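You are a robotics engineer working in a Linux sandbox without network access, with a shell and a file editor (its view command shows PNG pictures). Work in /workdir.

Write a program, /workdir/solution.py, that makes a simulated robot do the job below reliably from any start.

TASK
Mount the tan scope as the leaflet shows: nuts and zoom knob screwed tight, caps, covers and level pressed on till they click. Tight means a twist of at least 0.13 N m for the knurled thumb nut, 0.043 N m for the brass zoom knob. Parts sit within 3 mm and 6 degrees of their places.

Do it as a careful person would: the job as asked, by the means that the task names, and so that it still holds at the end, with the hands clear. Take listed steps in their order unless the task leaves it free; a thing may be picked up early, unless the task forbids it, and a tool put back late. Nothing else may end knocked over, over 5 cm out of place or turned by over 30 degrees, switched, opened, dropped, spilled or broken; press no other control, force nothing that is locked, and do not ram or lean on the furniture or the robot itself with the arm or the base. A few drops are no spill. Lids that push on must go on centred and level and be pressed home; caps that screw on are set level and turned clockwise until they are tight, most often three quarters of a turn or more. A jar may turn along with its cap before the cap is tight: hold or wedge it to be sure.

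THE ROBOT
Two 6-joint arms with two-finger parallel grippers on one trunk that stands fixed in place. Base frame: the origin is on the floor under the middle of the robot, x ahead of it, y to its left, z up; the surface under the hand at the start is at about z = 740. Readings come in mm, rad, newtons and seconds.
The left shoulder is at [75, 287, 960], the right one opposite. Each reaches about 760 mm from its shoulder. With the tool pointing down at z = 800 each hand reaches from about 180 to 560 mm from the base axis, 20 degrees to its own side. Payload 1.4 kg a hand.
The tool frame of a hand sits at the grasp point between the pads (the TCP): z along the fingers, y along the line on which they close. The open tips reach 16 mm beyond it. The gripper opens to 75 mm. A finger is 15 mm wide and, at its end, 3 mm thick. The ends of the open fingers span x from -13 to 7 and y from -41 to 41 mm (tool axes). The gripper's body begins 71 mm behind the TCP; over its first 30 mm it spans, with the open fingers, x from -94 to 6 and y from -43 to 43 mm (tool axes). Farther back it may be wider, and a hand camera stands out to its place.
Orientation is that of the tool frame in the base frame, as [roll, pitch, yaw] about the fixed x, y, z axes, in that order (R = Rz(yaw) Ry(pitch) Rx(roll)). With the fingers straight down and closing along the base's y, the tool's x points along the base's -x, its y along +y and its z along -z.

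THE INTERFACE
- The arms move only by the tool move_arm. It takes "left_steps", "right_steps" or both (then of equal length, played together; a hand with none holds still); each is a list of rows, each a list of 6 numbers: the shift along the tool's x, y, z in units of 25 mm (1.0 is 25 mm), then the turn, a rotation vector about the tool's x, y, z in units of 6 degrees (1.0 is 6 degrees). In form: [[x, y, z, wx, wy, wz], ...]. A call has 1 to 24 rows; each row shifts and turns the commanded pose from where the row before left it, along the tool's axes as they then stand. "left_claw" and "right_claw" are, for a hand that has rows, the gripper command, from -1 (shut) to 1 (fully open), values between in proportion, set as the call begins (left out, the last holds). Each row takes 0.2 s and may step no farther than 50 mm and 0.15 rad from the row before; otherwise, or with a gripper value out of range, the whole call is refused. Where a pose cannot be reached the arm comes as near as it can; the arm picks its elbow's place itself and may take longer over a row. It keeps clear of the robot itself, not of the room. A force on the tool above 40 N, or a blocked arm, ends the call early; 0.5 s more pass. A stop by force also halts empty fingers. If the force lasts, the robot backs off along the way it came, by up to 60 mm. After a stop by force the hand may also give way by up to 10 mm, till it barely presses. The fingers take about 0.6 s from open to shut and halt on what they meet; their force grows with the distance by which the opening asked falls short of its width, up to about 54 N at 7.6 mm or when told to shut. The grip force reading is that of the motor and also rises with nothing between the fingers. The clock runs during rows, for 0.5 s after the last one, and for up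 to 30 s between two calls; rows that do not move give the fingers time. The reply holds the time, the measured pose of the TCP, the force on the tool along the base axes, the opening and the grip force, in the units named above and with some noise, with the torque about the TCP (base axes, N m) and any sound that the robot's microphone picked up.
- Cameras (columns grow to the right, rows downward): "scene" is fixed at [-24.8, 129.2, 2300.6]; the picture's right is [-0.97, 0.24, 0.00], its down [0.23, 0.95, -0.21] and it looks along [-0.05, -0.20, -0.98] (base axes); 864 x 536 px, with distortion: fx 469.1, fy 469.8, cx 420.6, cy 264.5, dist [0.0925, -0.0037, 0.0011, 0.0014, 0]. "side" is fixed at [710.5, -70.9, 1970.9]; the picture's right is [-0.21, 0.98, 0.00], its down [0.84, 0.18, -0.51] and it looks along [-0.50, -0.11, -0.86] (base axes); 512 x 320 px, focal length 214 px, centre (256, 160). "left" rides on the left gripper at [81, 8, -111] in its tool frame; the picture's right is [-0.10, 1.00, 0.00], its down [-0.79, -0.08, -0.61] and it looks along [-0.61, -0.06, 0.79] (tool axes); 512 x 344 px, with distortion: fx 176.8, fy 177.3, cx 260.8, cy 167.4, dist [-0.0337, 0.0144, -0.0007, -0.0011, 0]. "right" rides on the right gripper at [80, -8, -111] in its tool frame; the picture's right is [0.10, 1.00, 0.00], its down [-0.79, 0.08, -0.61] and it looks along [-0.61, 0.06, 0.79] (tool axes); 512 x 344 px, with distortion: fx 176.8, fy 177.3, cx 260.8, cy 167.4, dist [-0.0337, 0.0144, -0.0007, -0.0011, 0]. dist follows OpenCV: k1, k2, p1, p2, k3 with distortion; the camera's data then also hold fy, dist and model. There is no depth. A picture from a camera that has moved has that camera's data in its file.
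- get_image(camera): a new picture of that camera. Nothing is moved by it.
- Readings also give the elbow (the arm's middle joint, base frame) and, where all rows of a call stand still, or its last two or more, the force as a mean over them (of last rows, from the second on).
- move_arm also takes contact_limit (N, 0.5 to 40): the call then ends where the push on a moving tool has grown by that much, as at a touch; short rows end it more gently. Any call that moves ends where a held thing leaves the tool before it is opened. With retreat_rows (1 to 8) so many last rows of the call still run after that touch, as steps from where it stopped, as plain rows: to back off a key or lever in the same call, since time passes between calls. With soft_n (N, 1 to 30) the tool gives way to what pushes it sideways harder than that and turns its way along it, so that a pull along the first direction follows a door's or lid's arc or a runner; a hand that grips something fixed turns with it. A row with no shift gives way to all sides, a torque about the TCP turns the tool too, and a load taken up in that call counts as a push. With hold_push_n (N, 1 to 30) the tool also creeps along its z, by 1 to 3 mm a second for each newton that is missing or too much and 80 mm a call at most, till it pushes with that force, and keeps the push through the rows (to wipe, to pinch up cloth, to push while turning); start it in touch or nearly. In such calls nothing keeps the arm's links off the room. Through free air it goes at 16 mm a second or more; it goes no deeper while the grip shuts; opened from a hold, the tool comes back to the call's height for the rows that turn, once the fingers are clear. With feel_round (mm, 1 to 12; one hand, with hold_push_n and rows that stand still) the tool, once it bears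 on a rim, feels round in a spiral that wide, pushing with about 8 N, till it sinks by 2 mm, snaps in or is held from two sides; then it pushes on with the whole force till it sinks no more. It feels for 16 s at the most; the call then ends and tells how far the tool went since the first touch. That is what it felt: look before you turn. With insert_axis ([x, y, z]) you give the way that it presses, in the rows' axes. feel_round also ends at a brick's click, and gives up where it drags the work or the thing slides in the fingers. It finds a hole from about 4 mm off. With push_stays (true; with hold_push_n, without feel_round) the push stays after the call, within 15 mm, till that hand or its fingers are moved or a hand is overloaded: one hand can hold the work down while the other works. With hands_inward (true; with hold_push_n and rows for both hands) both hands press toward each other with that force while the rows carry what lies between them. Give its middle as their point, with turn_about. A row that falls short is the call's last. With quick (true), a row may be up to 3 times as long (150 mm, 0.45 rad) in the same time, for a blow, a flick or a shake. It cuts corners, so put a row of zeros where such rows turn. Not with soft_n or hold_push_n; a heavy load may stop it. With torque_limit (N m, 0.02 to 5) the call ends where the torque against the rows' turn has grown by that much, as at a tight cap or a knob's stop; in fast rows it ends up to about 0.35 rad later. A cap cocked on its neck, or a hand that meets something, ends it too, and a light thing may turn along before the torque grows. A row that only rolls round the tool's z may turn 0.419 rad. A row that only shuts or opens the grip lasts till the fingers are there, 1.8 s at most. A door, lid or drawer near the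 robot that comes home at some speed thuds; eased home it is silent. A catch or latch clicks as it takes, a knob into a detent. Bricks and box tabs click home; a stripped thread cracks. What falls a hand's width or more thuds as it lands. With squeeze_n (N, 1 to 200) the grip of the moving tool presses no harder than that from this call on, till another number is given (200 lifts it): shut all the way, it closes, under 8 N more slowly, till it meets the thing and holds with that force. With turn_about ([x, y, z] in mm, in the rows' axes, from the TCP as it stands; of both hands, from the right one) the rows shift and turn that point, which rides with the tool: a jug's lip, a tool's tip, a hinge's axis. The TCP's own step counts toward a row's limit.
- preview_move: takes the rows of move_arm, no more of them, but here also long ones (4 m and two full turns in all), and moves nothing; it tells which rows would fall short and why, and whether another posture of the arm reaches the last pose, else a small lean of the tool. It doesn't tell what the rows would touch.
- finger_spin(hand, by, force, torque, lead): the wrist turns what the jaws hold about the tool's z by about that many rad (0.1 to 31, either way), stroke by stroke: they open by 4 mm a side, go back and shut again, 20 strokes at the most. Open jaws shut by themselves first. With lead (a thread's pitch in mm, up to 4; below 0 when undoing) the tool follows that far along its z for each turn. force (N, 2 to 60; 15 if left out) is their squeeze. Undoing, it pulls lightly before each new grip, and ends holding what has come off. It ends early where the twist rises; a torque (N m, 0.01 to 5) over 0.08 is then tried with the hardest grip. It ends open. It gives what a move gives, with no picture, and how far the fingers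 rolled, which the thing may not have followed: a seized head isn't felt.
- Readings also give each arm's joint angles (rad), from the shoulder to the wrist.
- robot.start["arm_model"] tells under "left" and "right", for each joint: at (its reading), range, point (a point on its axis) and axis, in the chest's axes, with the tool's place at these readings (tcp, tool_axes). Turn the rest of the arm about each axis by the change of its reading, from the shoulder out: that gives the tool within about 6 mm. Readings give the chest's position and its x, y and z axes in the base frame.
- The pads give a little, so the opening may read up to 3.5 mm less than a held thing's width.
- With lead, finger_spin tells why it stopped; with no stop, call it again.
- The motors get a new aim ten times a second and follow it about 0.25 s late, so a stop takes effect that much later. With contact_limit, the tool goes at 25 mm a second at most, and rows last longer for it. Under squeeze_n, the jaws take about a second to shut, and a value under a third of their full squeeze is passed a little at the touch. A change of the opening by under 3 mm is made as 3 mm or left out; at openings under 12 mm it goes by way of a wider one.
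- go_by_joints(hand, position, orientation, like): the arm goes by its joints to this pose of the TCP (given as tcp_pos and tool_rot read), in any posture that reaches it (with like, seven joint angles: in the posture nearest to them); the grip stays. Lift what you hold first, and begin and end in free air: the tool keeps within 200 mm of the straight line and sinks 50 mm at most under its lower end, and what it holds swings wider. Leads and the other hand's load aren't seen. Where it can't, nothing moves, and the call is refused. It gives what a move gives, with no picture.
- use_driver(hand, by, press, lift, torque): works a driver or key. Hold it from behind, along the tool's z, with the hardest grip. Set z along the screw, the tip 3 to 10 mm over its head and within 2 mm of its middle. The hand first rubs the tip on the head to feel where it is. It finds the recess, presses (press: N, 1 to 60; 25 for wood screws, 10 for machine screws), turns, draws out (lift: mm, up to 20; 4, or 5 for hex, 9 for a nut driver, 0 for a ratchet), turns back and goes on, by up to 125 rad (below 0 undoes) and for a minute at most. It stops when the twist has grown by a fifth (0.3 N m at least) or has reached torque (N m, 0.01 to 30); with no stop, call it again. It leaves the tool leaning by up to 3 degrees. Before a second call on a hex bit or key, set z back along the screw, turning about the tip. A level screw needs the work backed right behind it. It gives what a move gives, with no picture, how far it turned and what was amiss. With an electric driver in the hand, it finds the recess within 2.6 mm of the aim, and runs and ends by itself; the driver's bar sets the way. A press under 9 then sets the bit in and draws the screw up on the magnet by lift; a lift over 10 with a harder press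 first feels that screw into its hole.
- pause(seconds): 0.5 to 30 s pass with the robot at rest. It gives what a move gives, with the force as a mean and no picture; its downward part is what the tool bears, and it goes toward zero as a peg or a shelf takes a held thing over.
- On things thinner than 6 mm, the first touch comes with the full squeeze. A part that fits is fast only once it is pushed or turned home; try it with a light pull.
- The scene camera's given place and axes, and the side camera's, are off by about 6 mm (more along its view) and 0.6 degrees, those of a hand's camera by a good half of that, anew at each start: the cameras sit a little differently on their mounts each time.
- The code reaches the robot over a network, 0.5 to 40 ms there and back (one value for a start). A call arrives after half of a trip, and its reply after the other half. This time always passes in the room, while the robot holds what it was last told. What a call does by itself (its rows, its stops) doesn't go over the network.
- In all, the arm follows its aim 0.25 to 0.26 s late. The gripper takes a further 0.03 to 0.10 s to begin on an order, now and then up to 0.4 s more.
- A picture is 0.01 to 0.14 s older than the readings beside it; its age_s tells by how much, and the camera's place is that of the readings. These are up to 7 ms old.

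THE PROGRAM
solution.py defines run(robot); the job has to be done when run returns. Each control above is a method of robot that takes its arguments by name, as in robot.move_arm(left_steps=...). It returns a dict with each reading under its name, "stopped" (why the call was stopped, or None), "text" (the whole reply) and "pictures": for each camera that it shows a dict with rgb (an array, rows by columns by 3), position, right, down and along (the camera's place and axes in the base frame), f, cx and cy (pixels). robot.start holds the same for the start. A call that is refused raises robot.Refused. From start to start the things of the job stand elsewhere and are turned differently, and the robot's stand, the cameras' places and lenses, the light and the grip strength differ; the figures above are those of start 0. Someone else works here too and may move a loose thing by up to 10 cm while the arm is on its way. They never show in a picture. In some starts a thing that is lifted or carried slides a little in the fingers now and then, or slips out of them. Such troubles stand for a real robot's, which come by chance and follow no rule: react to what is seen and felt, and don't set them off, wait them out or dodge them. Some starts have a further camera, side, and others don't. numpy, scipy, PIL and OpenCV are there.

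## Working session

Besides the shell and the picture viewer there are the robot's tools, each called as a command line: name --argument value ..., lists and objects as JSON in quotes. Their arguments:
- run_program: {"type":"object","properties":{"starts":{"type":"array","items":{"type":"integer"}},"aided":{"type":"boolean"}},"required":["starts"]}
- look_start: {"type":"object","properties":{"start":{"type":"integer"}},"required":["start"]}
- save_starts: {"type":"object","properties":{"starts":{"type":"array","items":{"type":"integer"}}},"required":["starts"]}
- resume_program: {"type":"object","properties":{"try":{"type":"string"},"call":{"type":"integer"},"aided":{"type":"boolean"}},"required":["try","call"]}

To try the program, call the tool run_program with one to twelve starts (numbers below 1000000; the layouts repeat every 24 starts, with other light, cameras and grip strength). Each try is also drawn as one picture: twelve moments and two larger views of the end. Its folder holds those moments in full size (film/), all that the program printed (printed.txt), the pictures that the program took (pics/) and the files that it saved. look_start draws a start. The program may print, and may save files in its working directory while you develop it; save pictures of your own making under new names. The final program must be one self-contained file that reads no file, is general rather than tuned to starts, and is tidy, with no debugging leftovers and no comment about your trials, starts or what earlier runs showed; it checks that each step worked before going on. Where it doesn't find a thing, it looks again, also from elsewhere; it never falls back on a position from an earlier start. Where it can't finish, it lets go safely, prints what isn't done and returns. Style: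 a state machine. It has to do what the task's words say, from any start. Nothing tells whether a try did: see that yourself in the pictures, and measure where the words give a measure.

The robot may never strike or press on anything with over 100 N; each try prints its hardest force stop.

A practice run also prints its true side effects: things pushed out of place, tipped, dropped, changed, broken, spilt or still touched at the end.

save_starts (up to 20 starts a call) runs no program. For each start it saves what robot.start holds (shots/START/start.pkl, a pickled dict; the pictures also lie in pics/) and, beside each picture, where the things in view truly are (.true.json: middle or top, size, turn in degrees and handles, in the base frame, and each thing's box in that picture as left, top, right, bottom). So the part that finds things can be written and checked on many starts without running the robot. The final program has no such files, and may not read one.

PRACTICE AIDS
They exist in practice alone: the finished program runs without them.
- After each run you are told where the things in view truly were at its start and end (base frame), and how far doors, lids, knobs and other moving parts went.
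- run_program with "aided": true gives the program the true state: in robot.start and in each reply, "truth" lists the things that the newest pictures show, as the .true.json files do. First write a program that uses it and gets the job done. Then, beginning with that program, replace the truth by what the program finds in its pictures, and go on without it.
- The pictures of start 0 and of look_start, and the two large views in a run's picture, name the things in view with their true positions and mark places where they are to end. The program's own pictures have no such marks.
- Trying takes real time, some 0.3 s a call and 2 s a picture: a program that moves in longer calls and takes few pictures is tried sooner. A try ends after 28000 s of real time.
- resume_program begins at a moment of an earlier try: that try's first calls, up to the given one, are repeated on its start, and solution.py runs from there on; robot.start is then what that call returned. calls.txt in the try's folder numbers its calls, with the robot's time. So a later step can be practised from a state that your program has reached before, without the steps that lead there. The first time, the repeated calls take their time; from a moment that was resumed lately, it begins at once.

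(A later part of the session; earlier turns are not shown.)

```bash
cd /workdir; cat src/d_vision.py src/e_kinematics.py
```

```text
# ---------------------------------------------------------------------------
# Pictures: projection, ray casting and edge matching
# ---------------------------------------------------------------------------

# Brightness and two colour differences.
TO_OPPONENT = np.array([[0.33, 0.34, 0.33], [1.0, -1.0, 0.0], [0.45, 0.45, -0.9]])
PALETTE = np.array([look[0] for look in LOOKS.values()], float) @ TO_OPPONENT.T
SHADE_SPREAD, HUE_SPREAD, FLICKER = np.array([look[1:] for look in LOOKS.values()], float).T


def tone(opponent):
    """Log brightness and hue of colours."""
    bright = np.maximum(opponent[..., :1], 0) + 25
    return np.concatenate([np.log(bright), opponent[..., 1:] / bright], -1)


def misfit(tones, material, slack=0.0):
    """Squared distance of tones from a material's, in units of its spread."""
    gap = tones - tone(PALETTE)[material]
    return ((gap[..., 0] / SHADE_SPREAD[material]) ** 2
            + (gap[..., 1] ** 2 + gap[..., 2] ** 2) / (HUE_SPREAD[material] + slack) ** 2)


def likelihood(tones, material):
    """Log density of tones on a material, with heavy tails."""
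    return -3 * np.log1p(misfit(tones, material) / 4) - np.log(SHADE_SPREAD * HUE_SPREAD ** 2)[material]


def edge_filters():
    """For each pair of materials: the colour mix that rises by 1 from the first to the
    second, and how far that step stands out of the flicker."""
    step = PALETTE[None] - PALETTE[:, None]
    doubt = (SHADE_SPREAD * (PALETTE[:, 0] + 25)) ** 2
    doubt = np.minimum(doubt[None] + doubt[:, None], 1e4)
    step[..., 0] *= np.clip(1 - 0.8 * doubt / np.maximum(step[..., 0] ** 2, 1), 0, 1)
    noise = np.full(step.shape, 3.5 ** 2)
    noise[..., 0] = (FLICKER[None] ** 2 + FLICKER[:, None] ** 2) / 2
    power = (step ** 2 / noise).sum(-1)
    filters = step / noise / np.maximum(power, 1)[..., None]
    power[0, :] = power[:, 0] = 0
    return filters, np.sqrt(power)


EDGE_FILTER, EDGE_POWER = edge_filters()


class Picture:
    """One camera picture with its lens model."""

    def __init__(self, data):
        self.rgb = np.asarray(data["rgb"], np.float32)
        self.height, self.width = self.rgb.shape[:2]
        self.focal = np.array([data["f"], data.get("fy", data["f"])], float)
        self.centre = np.array([data["cx"], data["cy"]], float) - 0.5
        self.dist = np.array(data.get("dist", np.zeros(5)), float)
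        axes = np.array([data["right"], data["down"], data["along"]], float).T
        self.given = pose(data["position"], Rotation.from_matrix(axes).as_matrix())
        self.balance(np.ones(3))

    def balance(self, gain):
        """Takes the camera's brightness and colour cast out."""
        self.colour = cv2.GaussianBlur(self.rgb * np.float32(gain), (0, 0), 0.5)
        self.opponent = self.colour @ np.float32(TO_OPPONENT.T)

    def pixels(self, flat):
        """Pixels of points (x / z, y / z) of the camera's frame."""
        k1, k2, p1, p2, k3 = self.dist
        x, y = flat[..., 0], flat[..., 1]
        r2 = np.minimum(x * x + y * y, 4.0)
        scale = 1 + r2 * (k1 + r2 * (k2 + r2 * k3))
        bent = np.stack([x * scale + 2 * p1 * x * y + p2 * (r2 + 2 * x * x),
                         y * scale + p1 * (r2 + 2 * y * y) + 2 * p2 * x * y], -1)
        return bent * self.focal + self.centre

    def flat(self, pixels):
        pixels = np.asarray(pixels, float)
        flat = (pixels - self.centre) / self.focal
        for _ in range(6):
            flat = flat + (pixels - self.pixels(flat)) / self.focal
        return flat

    def inside(self, pixels, margin=2):
        return ((pixels >= margin) & (pixels < np.array([self.width, self.height]) - 1 - margin)).all(-1)

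    def sample(self, image, pixels):
        """Image values at an (n, m, 2) array of pixels."""
        pixels = np.float32(pixels)
        return cv2.remap(image, pixels[..., 0], pixels[..., 1], cv2.INTER_CUBIC,
                         borderMode=cv2.BORDER_REPLICATE)


def flatten(points):
    return points[..., :2] / np.maximum(points[..., 2:], 1e-3)


def rays_of(flat):
    return np.concatenate([flat, np.ones(flat.shape[:-1] + (1,))], -1)


def cast(bodies, flat):
    """First hit of each ray on (mesh, pose in the camera's frame) pairs.

    Gives the depth, the body's index (-1 for none), the material and the normal.
    """
    rays = np.float32(rays_of(flat))
    lengths = np.linalg.norm(rays, axis=1)
    depth = np.full(len(rays), np.inf)
    owner = np.full(len(rays), -1)
    material = np.zeros(len(rays), int)
    normal = np.zeros((len(rays), 3))
    for index, (mesh, frame) in enumerate(bodies):
        centre = apply(frame, mesh.centre)
        gap = centre @ centre - mesh.radius ** 2
        near = np.flatnonzero(rays @ centre > lengths * math.sqrt(gap)) if gap > 0 else np.arange(len(rays))
        if not len(near):
            continue
        corners = apply(frame, mesh.vertices)[mesh.faces]
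        normals = mesh.normals @ frame[:3, :3].T
        offsets = (normals * corners[:, 0]).sum(1)
        front = np.flatnonzero((offsets < -1e-6) & (corners[..., 2].max(1) > 1))
        if not len(front):
            continue
        corners = corners[front]
        walls = np.float32(unit(np.cross(corners, np.roll(corners, -1, 1))))
        for chunk in np.array_split(near, 1 + len(near) * len(front) // 400000):
            bundle = rays[chunk]
            hit = bundle @ walls[:, 0].T < 1e-6
            hit &= bundle @ walls[:, 1].T < 1e-6
            hit &= bundle @ walls[:, 2].T < 1e-6
            ray, face = np.nonzero(hit)
            ray, face = chunk[ray], front[face]
            distance = offsets[face] / np.minimum((rays[ray] * normals[face]).sum(1), -1e-9)
            order = np.argsort(-distance)
            order = order[distance[order] < depth[ray[order]]]
            ray, face = ray[order], face[order]
            depth[ray], owner[ray] = distance[order], index
            material[ray], normal[ray] = mesh.materials[face], normals[face]
    return depth, owner, material, normal


def edge_samples(mesh, frame, picture, spacing):
    """Points along the outlines and creases of a mesh, with their directions, in its own frame."""
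    vertices = apply(frame, mesh.vertices)
    facing = ((mesh.normals @ frame[:3, :3].T) * vertices[mesh.faces[:, 0]]).sum(1) < 0
    first, second = facing[mesh.edge_faces].T
    chosen = np.flatnonzero((first != second) | (mesh.sharp & first))
    start, end = vertices[mesh.edges[chosen, 0]], vertices[mesh.edges[chosen, 1]]
    ahead = np.maximum(start[:, 2], end[:, 2]) > 25
    chosen, start, end = chosen[ahead], start[ahead], end[ahead]
    with np.errstate(divide="ignore", invalid="ignore"):
        cut = (25 - start[:, 2]) / (end[:, 2] - start[:, 2])
    low, high = np.where(start[:, 2] < 25, cut, 0.0), np.where(end[:, 2] < 25, cut, 1.0)
    a, b = start + low[:, None] * (end - start), start + high[:, None] * (end - start)
    length = np.linalg.norm(flatten(a) - flatten(b), axis=1) * picture.focal[0]
    total = np.r_[0, np.cumsum(np.minimum(length / spacing, 150))]
    marks = np.arange(0.5, total[-1])
    k = np.searchsorted(total, marks) - 1
    share = (marks - total[k]) / (total[k + 1] - total[k])
    share = share / b[k, 2] / (share / b[k, 2] + (1 - share) / a[k, 2])
    start, end = mesh.vertices[mesh.edges[chosen[k], 0]], mesh.vertices[mesh.edges[chosen[k], 1]]
    return start + (low[k] + share * (high[k] - low[k]))[:, None] * (end - start), end - start


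class Edges:
    """The visible model edges of a scene, each with its match strength across the edge."""

    STEP = 0.5

    def __init__(self, picture, bodies, members, reach, spacing=2.0):
        """members are the indices of the bodies to be matched; reach and spacing are in pixels."""
        self.picture = picture
        rows = []
        for index in members:
            mesh, frame = bodies[index]
            local, tangent = edge_samples(mesh, frame, picture, spacing * (1 + mesh.radius / 300))
            rows.append((np.full(len(local), index), local, apply(frame, local), tangent @ frame[:3, :3].T))
        self.owner, self.local, self.points, tangent = (np.concatenate(column) for column in zip(*rows))
        self.flat = flatten(self.points)
        run = unit(tangent[:, :2] - self.flat * tangent[:, 2:])
        self.across = np.stack([-run[:, 1], run[:, 0]], 1)
        self.keep(picture.inside(picture.pixels(self.flat)) & (np.abs(self.flat) < 1.8).all(1))
        self.keep(cast(bodies, self.flat)[0] > self.points[:, 2] - 1.0)
        self.offsets = np.arange(-reach, reach + 0.01, self.STEP)
        self.strength = self.trust = np.zeros((0, len(self.offsets)))
        self.weight = self.outward = np.zeros(0)
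        if len(self.owner):
            self.measure(bodies)

    def keep(self, mask):
        for name, value in vars(self).items():
            if name != "offsets" and isinstance(value, np.ndarray):
                setattr(self, name, value[mask])

    def beside(self, offsets):
        steps = np.asarray(offsets)[None, :, None] / self.picture.focal[0]
        return self.flat[:, None] + steps * self.across[:, None]

    def measure(self, bodies):
        count = len(self.owner)
        depth, owner, material, normal = cast(bodies, self.beside([-2.4, -0.8, 0.8, 2.4]).reshape(-1, 2))
        depth, owner, material = (value.reshape(count, 4) for value in (depth, owner, material))
        normal = normal.reshape(count, 4, 3)
        wide = np.arange(self.offsets[0] - 2, self.offsets[-1] + 2.01, self.STEP)
        pixels = self.picture.pixels(self.beside(wide))
        line = self.picture.sample(self.picture.opponent, pixels)
        first, second = material[:, 1], material[:, 2]
        slope = line[:, 6:-2] - line[:, 2:-6]
        unsure = EDGE_POWER[first, second] < 4
        signed = np.maximum(np.einsum("nmc,nc->nm", slope, EDGE_FILTER[first, second]), 0)
        either = np.linalg.norm(slope, axis=2) / (25 + 2 * (FLICKER[first] + FLICKER[second]))[:, None]
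        tones = tone(line)
        slack = 0.1 * np.linalg.norm(tone(PALETTE)[first, 1:] - tone(PALETTE)[second, 1:], axis=1)[:, None]
        doubt = misfit(tones[:, :-8], first[:, None], slack) + misfit(tones[:, 8:], second[:, None], slack)
        strength = np.where(unsure[:, None], either, signed)
        self.trust = 1 / (1 + (doubt / 14) ** 2)
        self.strength = strength * self.picture.inside(pixels[:, 4:-4], 1)
        self.outward = 1.0 * (owner[:, 1] == self.owner) - (owner[:, 2] == self.owner)
        plain = material[:, 1] == material[:, 2]
        flush = plain & ((normal[:, 1] * normal[:, 2]).sum(1) > 0.8)
        crowded = ((material[:, 0] != material[:, 1]) | (material[:, 2] != material[:, 3]))
        hidden = ((depth[:, 1:3] < self.points[:, 2:] - 3) & (owner[:, 1:3] != self.owner[:, None])).any(1)
        self.weight = np.where(plain, 0.25, 1.0) * np.where(crowded, 0.4, 1.0) * np.where(unsure & ~plain, 0.4, 1.0)
        self.keep(~flush & ~hidden)

    def match(self, guess, spread):
        """Where the edge lies across each sample, near the guess, and how clearly it shows."""
        strength = self.strength
        peak = np.zeros(strength.shape, bool)
        peak[:, 1:-1] = (strength[:, 1:-1] >= strength[:, :-2]) & (strength[:, 1:-1] > strength[:, 2:])
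        away = (self.offsets[None] - guess[:, None]) / np.reshape(spread, (-1, 1))
        best = np.argmax(np.minimum(strength, 0.6) * self.trust * peak * np.exp(-0.5 * away ** 2), 1)
        rows = np.arange(len(best))
        best = np.clip(best, 1, len(self.offsets) - 2)
        left, middle, right = strength[rows, best - 1], strength[rows, best], strength[rows, best + 1]
        fine = np.clip(0.5 * (left - right) / np.minimum(left - 2 * middle + right, -1e-6), -1, 1)
        clarity = np.clip((middle - 0.08) / 0.25, 0, 1) * self.trust[rows, best] * peak[rows, best]
        return self.offsets[best] + fine * self.STEP, clarity

    def shift_of(self, points):
        """How far the samples have moved across their edges when they lie at these points."""
        return ((flatten(points) - self.flat) * self.across).sum(-1) * self.picture.focal[0]

    def gradient(self, points):
        """Pixels across the edge per millimetre along the camera's axes."""
        lateral = self.across * self.picture.focal[0] / points[:, 2:]
        return np.c_[lateral, -(lateral * flatten(points)).sum(1)]

    def jacobian(self, points, origin):
        """Pixels across the edge per unit of a twist about the origin."""
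        gradient = self.gradient(points)
        return np.c_[gradient, np.cross(points - origin, gradient)]

    def search(self, origin, doubt):
        """The twist within the doubt (a covariance) that best lays the edges on the picture's."""
        values, vectors = np.linalg.eigh(doubt)
        root = vectors * np.sqrt(np.maximum(values, 0))
        slopes = self.jacobian(self.points, origin) @ root / self.STEP
        gain = np.float32(self.weight[:, None] * self.trust * np.minimum(self.strength, 0.6))
        rows, middle = np.arange(len(gain)), len(self.offsets) // 2
        draws = np.random.default_rng(0)
        mean, scatter = np.zeros(6), 1.3 * np.eye(6)
        for _ in range(7):
            blur = max(0.35 * math.sqrt(((slopes @ scatter) ** 2).sum(1).mean()), 1.0)
            table = cv2.GaussianBlur(gain, (0, 1), blur) * math.sqrt(blur)
            tries = mean + draws.standard_normal((240, 6)) @ scatter.T
            columns = np.clip(np.rint(tries @ slopes.T).astype(int) + middle, 0, 2 * middle)
            scores = table[rows, columns].mean(1) - 0.002 * (tries ** 2).sum(1)
            best = tries[np.argsort(-scores)[:24]]
            mean = best.mean(0)
            scatter = np.linalg.cholesky(0.75 * np.cov(best.T) + 0.25 * scatter @ scatter.T)
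        return root @ mean


class Fit:
    """Some bodies of a scene fitted to a picture as one rigid thing.

    The twist is about the first body's origin, along the camera's axes. 'share' is the part of
    the outline that was found, 'amount' how much outline there was to find.
    """

    def __init__(self, picture, bodies, members, doubt, accept=None):
        self.origin, self.swell = bodies[members[0]][1][:3, 3], bodies[members[0]][0].swell
        self.twist, self.share, self.amount = np.zeros(6), 0.0, 0.0
        self.information = self.pull = None
        edges = self.edges(picture, bodies, members, 3.0, accept)
        if edges.weight.sum() < 6:
            return
        slopes = edges.jacobian(edges.points, self.origin)
        blur = math.sqrt(np.percentile(((slopes @ doubt) * slopes).sum(1), 80))
        if blur > 1.0:
            wide = self.edges(picture, bodies, members, min(round(2.7 * blur + 2), 30), accept)
            self.twist = wide.search(self.origin, doubt)
        for spreads in ((2.5, 1.8), (1.5, 1.2, 1.2)):
            if self.twist.any():
                edges = self.edges(picture, bodies, members, 4.0, accept)
            if edges.weight.sum() < 6:
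                return
            self.refine(edges, doubt, spreads)
        self.amount = edges.weight.sum()

    def motion(self):
        return nudged(pose(self.origin), self.twist) @ pose(-self.origin)

    def edges(self, picture, bodies, members, reach, accept):
        motion = self.motion()
        moved = [(mesh, motion @ frame if index in members else frame) for index, (mesh, frame) in enumerate(bodies)]
        edges = Edges(picture, moved, members, reach)
        if accept:
            edges.keep(accept(edges))
        return edges

    def refine(self, edges, doubt, spreads):
        """Robust Gauss-Newton steps; the whole outline may seem a little swollen or shrunk."""
        unmoved = apply(inverse(self.motion()), edges.points)
        for spread in spreads:
            points = apply(self.motion(), unmoved)
            expected = edges.shift_of(points)
            found, clarity = edges.match(expected, spread)
            miss = found - expected
            weight = edges.weight * clarity / (1 + (2 * miss / spread) ** 2)
            self.share = (edges.weight * clarity * np.exp(-0.5 * (miss / 0.9) ** 2)).sum() / edges.weight.sum()
            slopes = np.c_[edges.jacobian(points, self.origin + self.twist[:3]), edges.outward]
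            information = slopes.T @ (slopes * weight[:, None]) / 0.6 ** 2
            pull = slopes.T @ (weight * miss) / 0.6 ** 2
            swell = information[:6, 6] / (information[6, 6] + 1 / self.swell ** 2)
            self.information = information[:6, :6] - np.outer(swell, information[6, :6])
            self.pull = pull[:6] - swell * pull[6] + self.information @ self.twist
            self.twist = doubt @ np.linalg.solve(np.eye(6) + self.information @ doubt, self.pull)


# ---------------------------------------------------------------------------
# Kinematics of one arm: swing, shoulder, elbow, wrist pitch, wrist lean, roll
# ---------------------------------------------------------------------------

SHOULDER = {"left": np.array([60.0, 300.0, 960.0]), "right": np.array([60.0, -300.0, 960.0])}
HIP, UPPER_ARM, FOREARM, WRIST_LINK = 20.0, 264.0, np.array([245.0, 0.0, 60.0]), 74.0
WRIST_TO_TCP = np.array([44.0, 0.0, 166.3])
LOWEST = np.array([-1.7, -1.53, 0.3, -1.53, -1.53, -2.05])
HIGHEST = np.array([1.7, 2.05, 3.05, 1.53, 1.53, 2.05])


def joints_from_reading(side, angles):
    sign = 1 if side == "right" else -1
    return np.array([sign * angles[0], angles[1], angles[3], angles[4],
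                     sign * (math.pi / 2 - angles[5]), -sign * angles[6]])


def chain(side, joints):
    """The tool's pose, and a point on each joint's axis with that axis."""
    swing = turn(Z * joints[0])
    shoulder = SHOULDER[side] + swing[:, 0] * HIP
    elbow = shoulder + swing @ turn(Y * joints[1])[:, 2] * UPPER_ARM
    knuckle = elbow + swing @ turn(Y * (joints[1] + joints[2] - math.pi / 2)) @ FOREARM
    pitched = swing @ turn(Y * (joints[1:4].sum() - math.pi))
    wrist = knuckle - pitched[:, 2] * WRIST_LINK
    leaned = pitched @ turn(X * joints[4])
    axes = leaned @ turn(Z * joints[5]) @ DOWN
    return (pose(wrist + axes @ WRIST_TO_TCP, axes),
            np.array([SHOULDER[side], shoulder, elbow, knuckle, wrist, wrist]),
            np.array([Z, swing[:, 1], swing[:, 1], swing[:, 1], pitched[:, 0], leaned[:, 2]]))


def forward(side, joints):
    return chain(side, joints)[0]


def solve(side, tools):
    """Joints for one tool pose or a stack of them; past full stretch the elbow goes beyond its limit."""
    axes = tools[..., :3, :3]
    wrist = tools[..., :3, 3] - axes @ WRIST_TO_TCP - SHOULDER[side]
    swing = np.arctan2(wrist[..., 1], wrist[..., 0])
    level = axes @ DOWN
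    cos, sin = np.cos(swing)[..., None], np.sin(swing)[..., None]
    ahead = cos * level[..., 0, :] + sin * level[..., 1, :]
    aside = cos * level[..., 1, :] - sin * level[..., 0, :]
    pitch = np.arctan2(ahead[..., 2], level[..., 2, 2])
    out = np.hypot(wrist[..., 0], wrist[..., 1]) - HIP + WRIST_LINK * np.sin(pitch)
    up = wrist[..., 2] + WRIST_LINK * np.cos(pitch)
    forearm = norm(FOREARM)
    fold = (out ** 2 + up ** 2 - UPPER_ARM ** 2 - forearm ** 2) / (2 * UPPER_ARM * forearm)
    bend = np.arccos(np.clip(fold, -1, 1))
    shoulder = np.arctan2(out, up) - np.arctan2(forearm * np.sin(bend), UPPER_ARM + forearm * np.cos(bend))
    elbow = bend + math.atan2(FOREARM[2], FOREARM[0])
    return np.stack([swing, shoulder, elbow - np.maximum(fold - 1, 0), pitch + math.pi - shoulder - elbow,
                     -np.arcsin(np.clip(aside[..., 2], -1, 1)), np.arctan2(aside[..., 0], aside[..., 1])], -1)


def room_in_joints(joints):
    """Distance to the nearest joint limit; a nearly straight elbow counts as one."""
    room = np.minimum(joints - LOWEST, HIGHEST - joints)
    room[..., 2] = np.minimum(room[..., 2], (joints[..., 2] - LOWEST[2] - 0.1) / 3)
    return room.min(-1)


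def gravity_torques(tool, points, axes, load):
    """N m on each joint from the links' weight and a load (kg) at the fingers."""
    masses = [(1, 1.47, points[1:3].mean(0)), (2, 0.98, points[2:4].mean(0)), (3, 0.87, points[4]),
              (5, 0.7, apply(tool, (-41, 0, -91))), (5, load, tool[:3, 3])]
    torques = np.zeros(6)
    for last, mass, centre in masses:
        moments = (np.cross(centre - points, -Z) * axes).sum(1)
        torques[:last + 1] += 9.81e-3 * mass * moments[:last + 1]
    return torques
```

```bash
cd /workdir; cat src/f_belief.py src/g_arm.py src/h_world.py
```

```text
# ---------------------------------------------------------------------------
# What is known of the scene: a tree of frames with one Kalman filter over their errors
# ---------------------------------------------------------------------------

def spreads(shift, degrees):
    """Standard deviations of a twist."""
    return np.r_[np.broadcast_to(shift, 3), np.broadcast_to(degrees, 3) * DEG]


def carried_to(point):
    """Takes a twist about the base's origin to the same motion about the point."""
    matrix = np.eye(6)
    matrix[:3, 3:] = np.cross(np.eye(3), point).T
    return matrix


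def both(rotation):
    return np.kron(np.eye(2), rotation[:3, :3])


class Belief:
    """The covariance of all frames' errors; corrections go straight into the frames."""

    def __init__(self):
        self.cover = np.zeros((0, 0))
        self.frames = []

    def enrol(self, frame, spread):
        slot = slice(len(self.cover), len(self.cover) + len(spread))
        self.cover = np.pad(self.cover, (0, len(spread)))
        self.cover[slot, slot] = np.diag(spread ** 2)
        self.frames.append(frame)
        return slot

    def rewrite(self, slot, rows):
        """The errors in the slot become these combinations of all present errors."""
        self.cover[slot] = rows @ self.cover
        self.cover[:, slot] = self.cover @ rows.T

    def learn(self, rows, information, pull):
        """Takes in a measurement of 'rows' times the errors, given in information form."""
        cross = self.cover @ rows.T
        gain = cross @ np.linalg.inv(np.eye(len(rows)) + information @ rows @ cross)
        self.cover = self.cover - gain @ information @ cross.T
        self.cover = (self.cover + self.cover.T) / 2
        correction = gain @ pull
        for frame in self.frames:
            frame.correct(correction[frame.slot])


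class Frame:
    """A pose in its parent's frame; its error is a twist along the parent's axes."""

    def __init__(self, belief, parent, local, spread):
        self.belief, self.parent, self.local = belief, parent, local
        self.slot = belief.enrol(self, spread)

    @property
    def pose(self):
        return self.parent.pose @ self.local if self.parent else self.local

    def correct(self, twist):
        self.local = nudged(self.local, twist)

    def own_motion(self):
        return carried_to(-self.pose[:3, 3]) @ both(self.parent.pose if self.parent else np.eye(4))

    def motion(self):
        """This frame's twist about the base's origin for each error."""
        rows = self.parent.motion() if self.parent else np.zeros((6, len(self.belief.cover)))
        rows[:, self.slot] += self.own_motion()
        return rows

    def motion_against(self, other):
        """This frame's twist about its own origin, along the other's axes, for each error."""
        return both(other.pose).T @ carried_to(self.pose[:3, 3]) @ (self.motion() - other.motion())

    def doubt_against(self, other):
        rows = self.motion_against(other)
        return rows @ self.belief.cover @ rows.T

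    def loosen(self, spread):
        self.belief.cover[self.slot, self.slot] += np.diag(spread ** 2)

    def forget(self, keep, spread):
        """Scales the error down, by one factor or one for each part, and adds fresh doubt."""
        rows = np.zeros((6, len(self.belief.cover)))
        rows[:, self.slot] = np.eye(6) * keep
        self.belief.rewrite(self.slot, rows)
        self.loosen(spread)

    def set(self, parent, local, spread):
        self.parent, self.local = parent, local
        self.forget(0.0, spread)

    def hand_to(self, parent):
        """From now on the frame moves with another parent."""
        rows = self.motion_against(parent)
        self.local = inverse(parent.pose) @ self.pose
        self.parent = parent
        self.belief.rewrite(self.slot, rows)


class Body(Frame):
    """A frame with a shape. It takes part in the scene once it has been found."""

    def __init__(self, belief, kind, parent=None, spread=None):
        super().__init__(belief, parent, pose(), spreads(0, 0) if spread is None else spread)
        self.kind = kind
        self.found = spread is not None

    @property
    def mesh(self):
        return SHAPES[self.kind]


class Linkage:
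    """Where an arm's links truly are: each joint has an offset, some backlash and some sag."""

    SPREAD = DEG * np.r_[[1.8] * 6, 0.12, 0, 0, 0, 0.1, 0.1, 0, 0.06, 0.08, 0.2, 0.2, 0]
    EXPECTED = DEG * np.r_[[0.0] * 6, 0.2, 0, 0, 0, 0.05, 0.05, 0, 0.08, 0.08, 0.1, 0.1, 0]

    def __init__(self, belief, side):
        self.belief, self.side = belief, side
        self.slot = belief.enrol(self, self.SPREAD)
        self.values = self.EXPECTED.copy()
        self.lag, self.load = np.zeros(6), 0.0
        self.joints = self.reading = self.pose = None

    def lag_at(self, joints):
        """On which side of its backlash each joint will be after a steady move to these angles."""
        return np.clip(self.lag + (joints - self.joints) / np.maximum(self.values[6:12], 0.08 * DEG), -1, 1)

    def causes(self, joints, lag):
        torques = gravity_torques(*chain(self.side, joints), self.load)
        return np.c_[np.eye(6), -np.diag(lag), np.diag(torques)]

    def follow(self, joints, reading):
        if self.joints is not None:
            self.lag = self.lag_at(joints)
        self.joints, self.reading = joints, reading
        self.effects = self.causes(joints, self.lag)
        self.residue = inverse(forward(self.side, joints)) @ reading
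        self.correct(0.0)

    def correct(self, change):
        self.values = self.values + change
        self.true_joints = self.joints + self.effects @ self.values
        tool, self.points, self.axes = chain(self.side, self.true_joints)
        self.pose = tool @ self.residue

    def motion(self):
        rows = np.zeros((6, len(self.belief.cover)))
        rows[:, self.slot] = np.r_[np.cross(self.points, self.axes).T, self.axes.T] @ self.effects
        return rows

    def joints_for(self, links):
        """The joint readings at which the last link truly has this pose; may be a stack."""
        true = solve(self.side, links @ inverse(self.residue))
        if true.ndim > 1:
            return true - self.values[:6]
        lag = np.clip(self.lag + (true - self.true_joints) / (0.06 * DEG), -1, 1)
        return true - self.causes(true, lag) @ self.values


# ---------------------------------------------------------------------------
# One arm: its readings, its moves and its fingers
# ---------------------------------------------------------------------------

WIDEST = 75.0
PLAY = spreads(1.2, 0.25)
STILL = [0.0] * 6


class Trouble(Exception):
    """A step went wrong in a way that looking again may mend."""


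def reading_of(reply, side):
    return pose(reply[side + "_tcp_pos"], Rotation.from_euler("xyz", reply[side + "_tool_rot"]).as_matrix())


class Hand(Frame):
    """The tool frame: the last link and a little play that changes as the arm moves."""

    kind, found, opening = "hand", True, WIDEST

    @property
    def mesh(self):
        return hand_shape(round(self.opening, 1))


class Arm:
    def __init__(self, robot, belief, side):
        self.robot, self.side = robot, side
        self.links = Linkage(belief, side)
        self.hand = Hand(belief, self.links, pose(), PLAY)
        self.command = reading_of(robot.start, side)
        self.mount = inverse(self.command) @ Picture(robot.start["pictures"][side]).given
        self.camera = Frame(belief, self.hand, self.mount, spreads((3, 2.5, 4), 0.3))
        self.held = self.gain = None
        self.links.follow(joints_from_reading(side, robot.start[side + "_joint angles"]), self.command)
        self.take(robot.start)

    @property
    def tool(self):
        return self.hand.pose

    def take(self, reply):
        """Takes in the readings after a call."""
        reading = reading_of(reply, self.side)
        joints = joints_from_reading(self.side, reply[self.side + "_joint angles"])
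        keep = math.exp(-travel_of(twist_between(self.links.reading, reading)) / 300)
        lag = self.links.lag
        self.links.follow(joints, reading)
        self.hand.correct(-(1 - keep) * twist_between(pose(), self.hand.local))
        self.hand.forget(keep, PLAY * math.sqrt(1.005 - keep ** 2 + 0.02 * abs(lag - self.links.lag)[0]))
        self.hand.opening = reply[self.side + "_gripper_width"]
        self.force = np.array(reply[self.side + "_contact_force"], float)
        self.torque = np.array(reply[self.side + "_torque"], float)
        self.stopped, self.text = reply.get("stopped"), reply.get("text", "")

    def picture(self):
        return Picture(self.robot.get_image(camera=self.side)["pictures"][self.side])

    def joints_for(self, tools):
        return self.links.joints_for(tools @ inverse(self.hand.local))

    def tool_at(self, joints):
        true = joints + self.links.effects @ self.links.values
        return forward(self.side, true) @ self.links.residue @ self.hand.local

    def reading_at(self, joints):
        return forward(self.side, joints) @ self.links.residue

    def send(self, rows, opening=None, **options):
        options[self.side + "_steps"] = rows
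        if opening is not None:
            options[self.side + "_claw"] = float(np.clip(2 * opening / WIDEST - 1, -1, 1))
        self.take(self.robot.move_arm(**options))

    def drive(self, commands, rest=1, **options):
        """Takes the commanded pose through these poses, a row each; False if the move was stopped."""
        rows = []
        for command in commands:
            step = inverse(self.command) @ command
            rows.append(np.r_[step[:3, 3] / 25, rotvec(step) / (6 * DEG)].tolist())
            self.command = command
        rows += [STILL] * rest
        for part in np.array_split(rows, math.ceil(len(rows) / 24)):
            self.send(part.tolist(), **options)
            if self.stopped:
                break
        if self.stopped or norm(self.command[:3, 3] - self.links.reading[:3, 3]) > 12:
            self.command = self.links.reading
        return not self.stopped

    def line_to(self, tool, step, gain=1.0):
        """Commands that move the tool straight to a pose, 'step' millimetres a row at most."""
        twist = gain * twist_between(self.links.reading, self.reading_at(self.joints_for(tool)))
        count = max(math.ceil(norm(twist[:3]) / step), math.ceil(norm(twist[3:]) / min(0.12, step / 100)), 1)
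        return [nudged(self.command, twist * k / count) for k in range(1, count + 1)]

    def glide(self, tool, step=12.0, **options):
        return self.drive(self.line_to(tool, step), **options)

    def miss(self, tool, loose=None):
        """How far the tool is from a pose; along the loose direction it counts for less."""
        twist = twist_between(self.tool, tool)
        if loose is not None:
            twist[:3] -= 0.7 * loose * (twist[:3] @ loose)
        return math.hypot(norm(twist[:3]), 25 * norm(twist[3:]))

    def settle(self, tool, within=0.7, tries=6, loose=None):
        """The joints stick and slip, so the last millimetre takes several cautious steps."""
        for _ in range(tries):
            miss = self.miss(tool, loose)
            if miss < within:
                break
            self.drive(self.line_to(tool, 6.0, max(0.5, 1 - 1 / miss)), rest=0)
        return self.miss(tool, loose)

    def sweep(self, path, **options):
        """Follows a finely sampled joint path, easing in and out."""
        commands = [self.command] + [self.reading_at(joints) for joints in path[1:]]
        steps = [twist_between(a, b) for a, b in zip(commands, commands[1:])]
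        length = np.r_[0, np.cumsum([max(norm(step[:3]) / 42, norm(step[3:]) / 0.13) for step in steps])]
        count = math.ceil(length[-1] + 2)
        speeds = np.minimum(np.minimum(np.arange(1, count + 1) / 2, np.arange(count, 0, -1) / 3), 1)
        rows = []
        for mark in np.cumsum(speeds) / speeds.sum() * length[-1]:
            k = min(np.searchsorted(length, mark), len(steps)) - 1
            rows.append(nudged(commands[k], steps[k] * (mark - length[k]) / max(length[k + 1] - length[k], 1e-9)))
        return self.drive(rows, **options)

    def fingers(self, opening, **options):
        self.send([STILL], opening=opening, **options)
        return self.hand.opening


# ---------------------------------------------------------------------------
# The scene: looking at it and keeping clear of it
# ---------------------------------------------------------------------------

PART_KINDS = ["scope", "red strap", "plain strap", "nut", "nut", "nut", "nut", "knob",
              "large cap", "small cap", "big cover", "small cover", "level"]


def fingertips_only(edges):
    return (edges.local[:, 2] > -38) & (edges.local[:, 0] > -30) & (edges.outward != 0)


class World:
    def __init__(self, robot):
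        self.belief = belief = Belief()
        self.arms = [Arm(robot, belief, side) for side in ("left", "right")]
        self.board = Body(belief, "board", spread=spreads(0, 0))
        self.table = Body(belief, "table", self.board, spreads(0, 0))
        self.stands = Body(belief, "stands", self.board, spreads((0.5, 0.5, 0.2), 0.03))
        self.jig = Body(belief, "jig", self.board, spreads((1, 1, 0.2), (0.1, 0.1, 0.3)))
        self.fixtures = [self.board, self.table, self.stands, self.jig]
        self.parts = [Body(belief, kind) for kind in PART_KINDS]

    def part(self, kind):
        return next(part for part in self.parts if part.kind == kind)

    def other(self, arm):
        return self.arms[arm is self.arms[0]]

    def bodies(self):
        return [body for body in self.fixtures + self.parts + [arm.hand for arm in self.arms] if body.found]

    def scene(self, arm):
        """Each body's mesh and its pose before an arm's camera."""
        eye = inverse(arm.camera.pose)
        return [(body.mesh, eye @ body.pose) for body in self.bodies()]

    def picture(self, arm):
        """A new picture with the colour cast taken out, by the board's green."""
        picture = arm.picture()
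        pixels = np.mgrid[4:picture.width:9, 4:picture.height:9].reshape(2, -1).T
        material = cast(self.scene(arm), picture.flat(pixels))[2]
        colours = picture.rgb[pixels[:, 1], pixels[:, 0]][material == MATERIAL["green"]]
        colours = colours[(colours[:, 1] > 0.97 * colours.max(1)) & (colours[:, 1] > 45)]
        if len(colours) > 60:
            arm.gain = np.array(LOOKS["green"][0]) / np.median(colours, 0)
        picture.balance(np.ones(3) if arm.gain is None else arm.gain)
        return picture

    def fit(self, arm, picture, group, extra=None):
        bodies = self.bodies()
        doubt = group[0].doubt_against(arm.camera) + self.bias(arm, group[0])
        if extra is not None:
            doubt = doubt + np.diag(extra ** 2)
        return Fit(picture, self.scene(arm), [bodies.index(body) for body in group], doubt,
                   fingertips_only if group[0].kind == "hand" else None)

    def bias(self, arm, body):
        """The covariance of what a fit gets wrong however long the outline is."""
        place = apply(inverse(arm.camera.pose), body.pose[:3, 3])
        sight, distance = unit(place), norm(place)
        result = np.diag(spreads(0.05 + distance / 1000, 0.1 + 8 / body.mesh.radius) ** 2)
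        result[:3, :3] += np.outer(sight, sight) * (0.003 * distance) ** 2
        return result

    def learn(self, arm, body, fit, extra=None):
        bias = self.bias(arm, body) + (0 if extra is None else np.diag(extra ** 2))
        soften = np.linalg.inv(np.eye(6) + fit.information @ bias)
        self.belief.learn(body.motion_against(arm.camera), soften @ fit.information, soften @ fit.pull)

    def look(self, arm, picture=None):
        """Takes a picture and corrects the belief by it. Gives each body's fit."""
        picture = picture or self.picture(arm)
        standing = [body for body in self.bodies() if body is self.board or body.parent in self.fixtures
                    and body is not self.table]
        doubt = self.board.doubt_against(arm.camera)
        if np.trace(doubt[3:, 3:]) > (1.2 * DEG) ** 2:
            fit = self.fit(arm, picture, standing)
            if fit.share > 0.2:
                self.learn(arm, self.board, fit, spreads(1.0, 0.3))
        order = [self.jig, self.board, self.stands] + [part for part in self.parts if part.found]
        if not arm.held:
            order.append(arm.hand)
        fits = {}
        for body in order:
            fits[body] = fit = self.fit(arm, picture, [body])
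            if fit.share > 0.25 and fit.amount > 10:
                self.learn(arm, body, fit)
        return fits

    def obstacles(self, without=()):
        """Surface points of everything on the table, in the base frame."""
        held = [arm.held for arm in self.arms]
        return np.vstack([apply(body.pose, body.mesh.cloud) for body in [self.stands, self.jig] + self.parts
                          if body.found and body not in without and body not in held])


class Clearance:
    """Measures how far the hand stays from what stands on the table now."""

    def __init__(self, world, without=()):
        self.points = world.obstacles(without)
        self.to_board = inverse(world.board.pose)

    def of(self, hulls, tool, limit=25.0):
        corners = apply(self.to_board @ tool, np.vstack([hull.corners for hull in hulls]))
        beside = (np.abs(corners[:, :2]) - BOARD_HALF).max(1)
        floor = (corners[:, 2] + np.clip(beside - 3, 0, BOARD_THICKNESS)).min()
        near = self.points[np.abs(self.points[:, 1] - tool[1, 3]) < 260]
        local = apply(inverse(tool), near)
        local = local[(np.abs(local - (0, 0, -80)) < (125 + limit, 175 + limit, 135 + limit)).all(1)]
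        return min([floor] + [hull.distance(local, limit) for hull in hulls])

    def of_hand(self, opening, tool):
        """The fingertips' clearance; the rest of the hand needs more, so its clearance counts less."""
        hulls = hand_hulls(round(opening))
        return min(self.of(hulls[4:6], tool, 10), self.of(hulls[:4], tool, 15) / 1.5, self.of(hulls[6:], tool) / 2.5)

    def overhang(self, tool):
        """How far the hand reaches out over the board's far side and ends, where other things may stand."""
        corners = apply(self.to_board @ tool, np.vstack([hull.corners for hull in hand_hulls(40)]))
        far = corners[:, 0] - 0.3 * corners[:, 2] - BOARD_HALF[0]
        ends = np.abs(corners[:, 1]) - 0.5 * corners[:, 2] - BOARD_HALF[1]
        return max(far.max(), ends.max(), 0.0)
```

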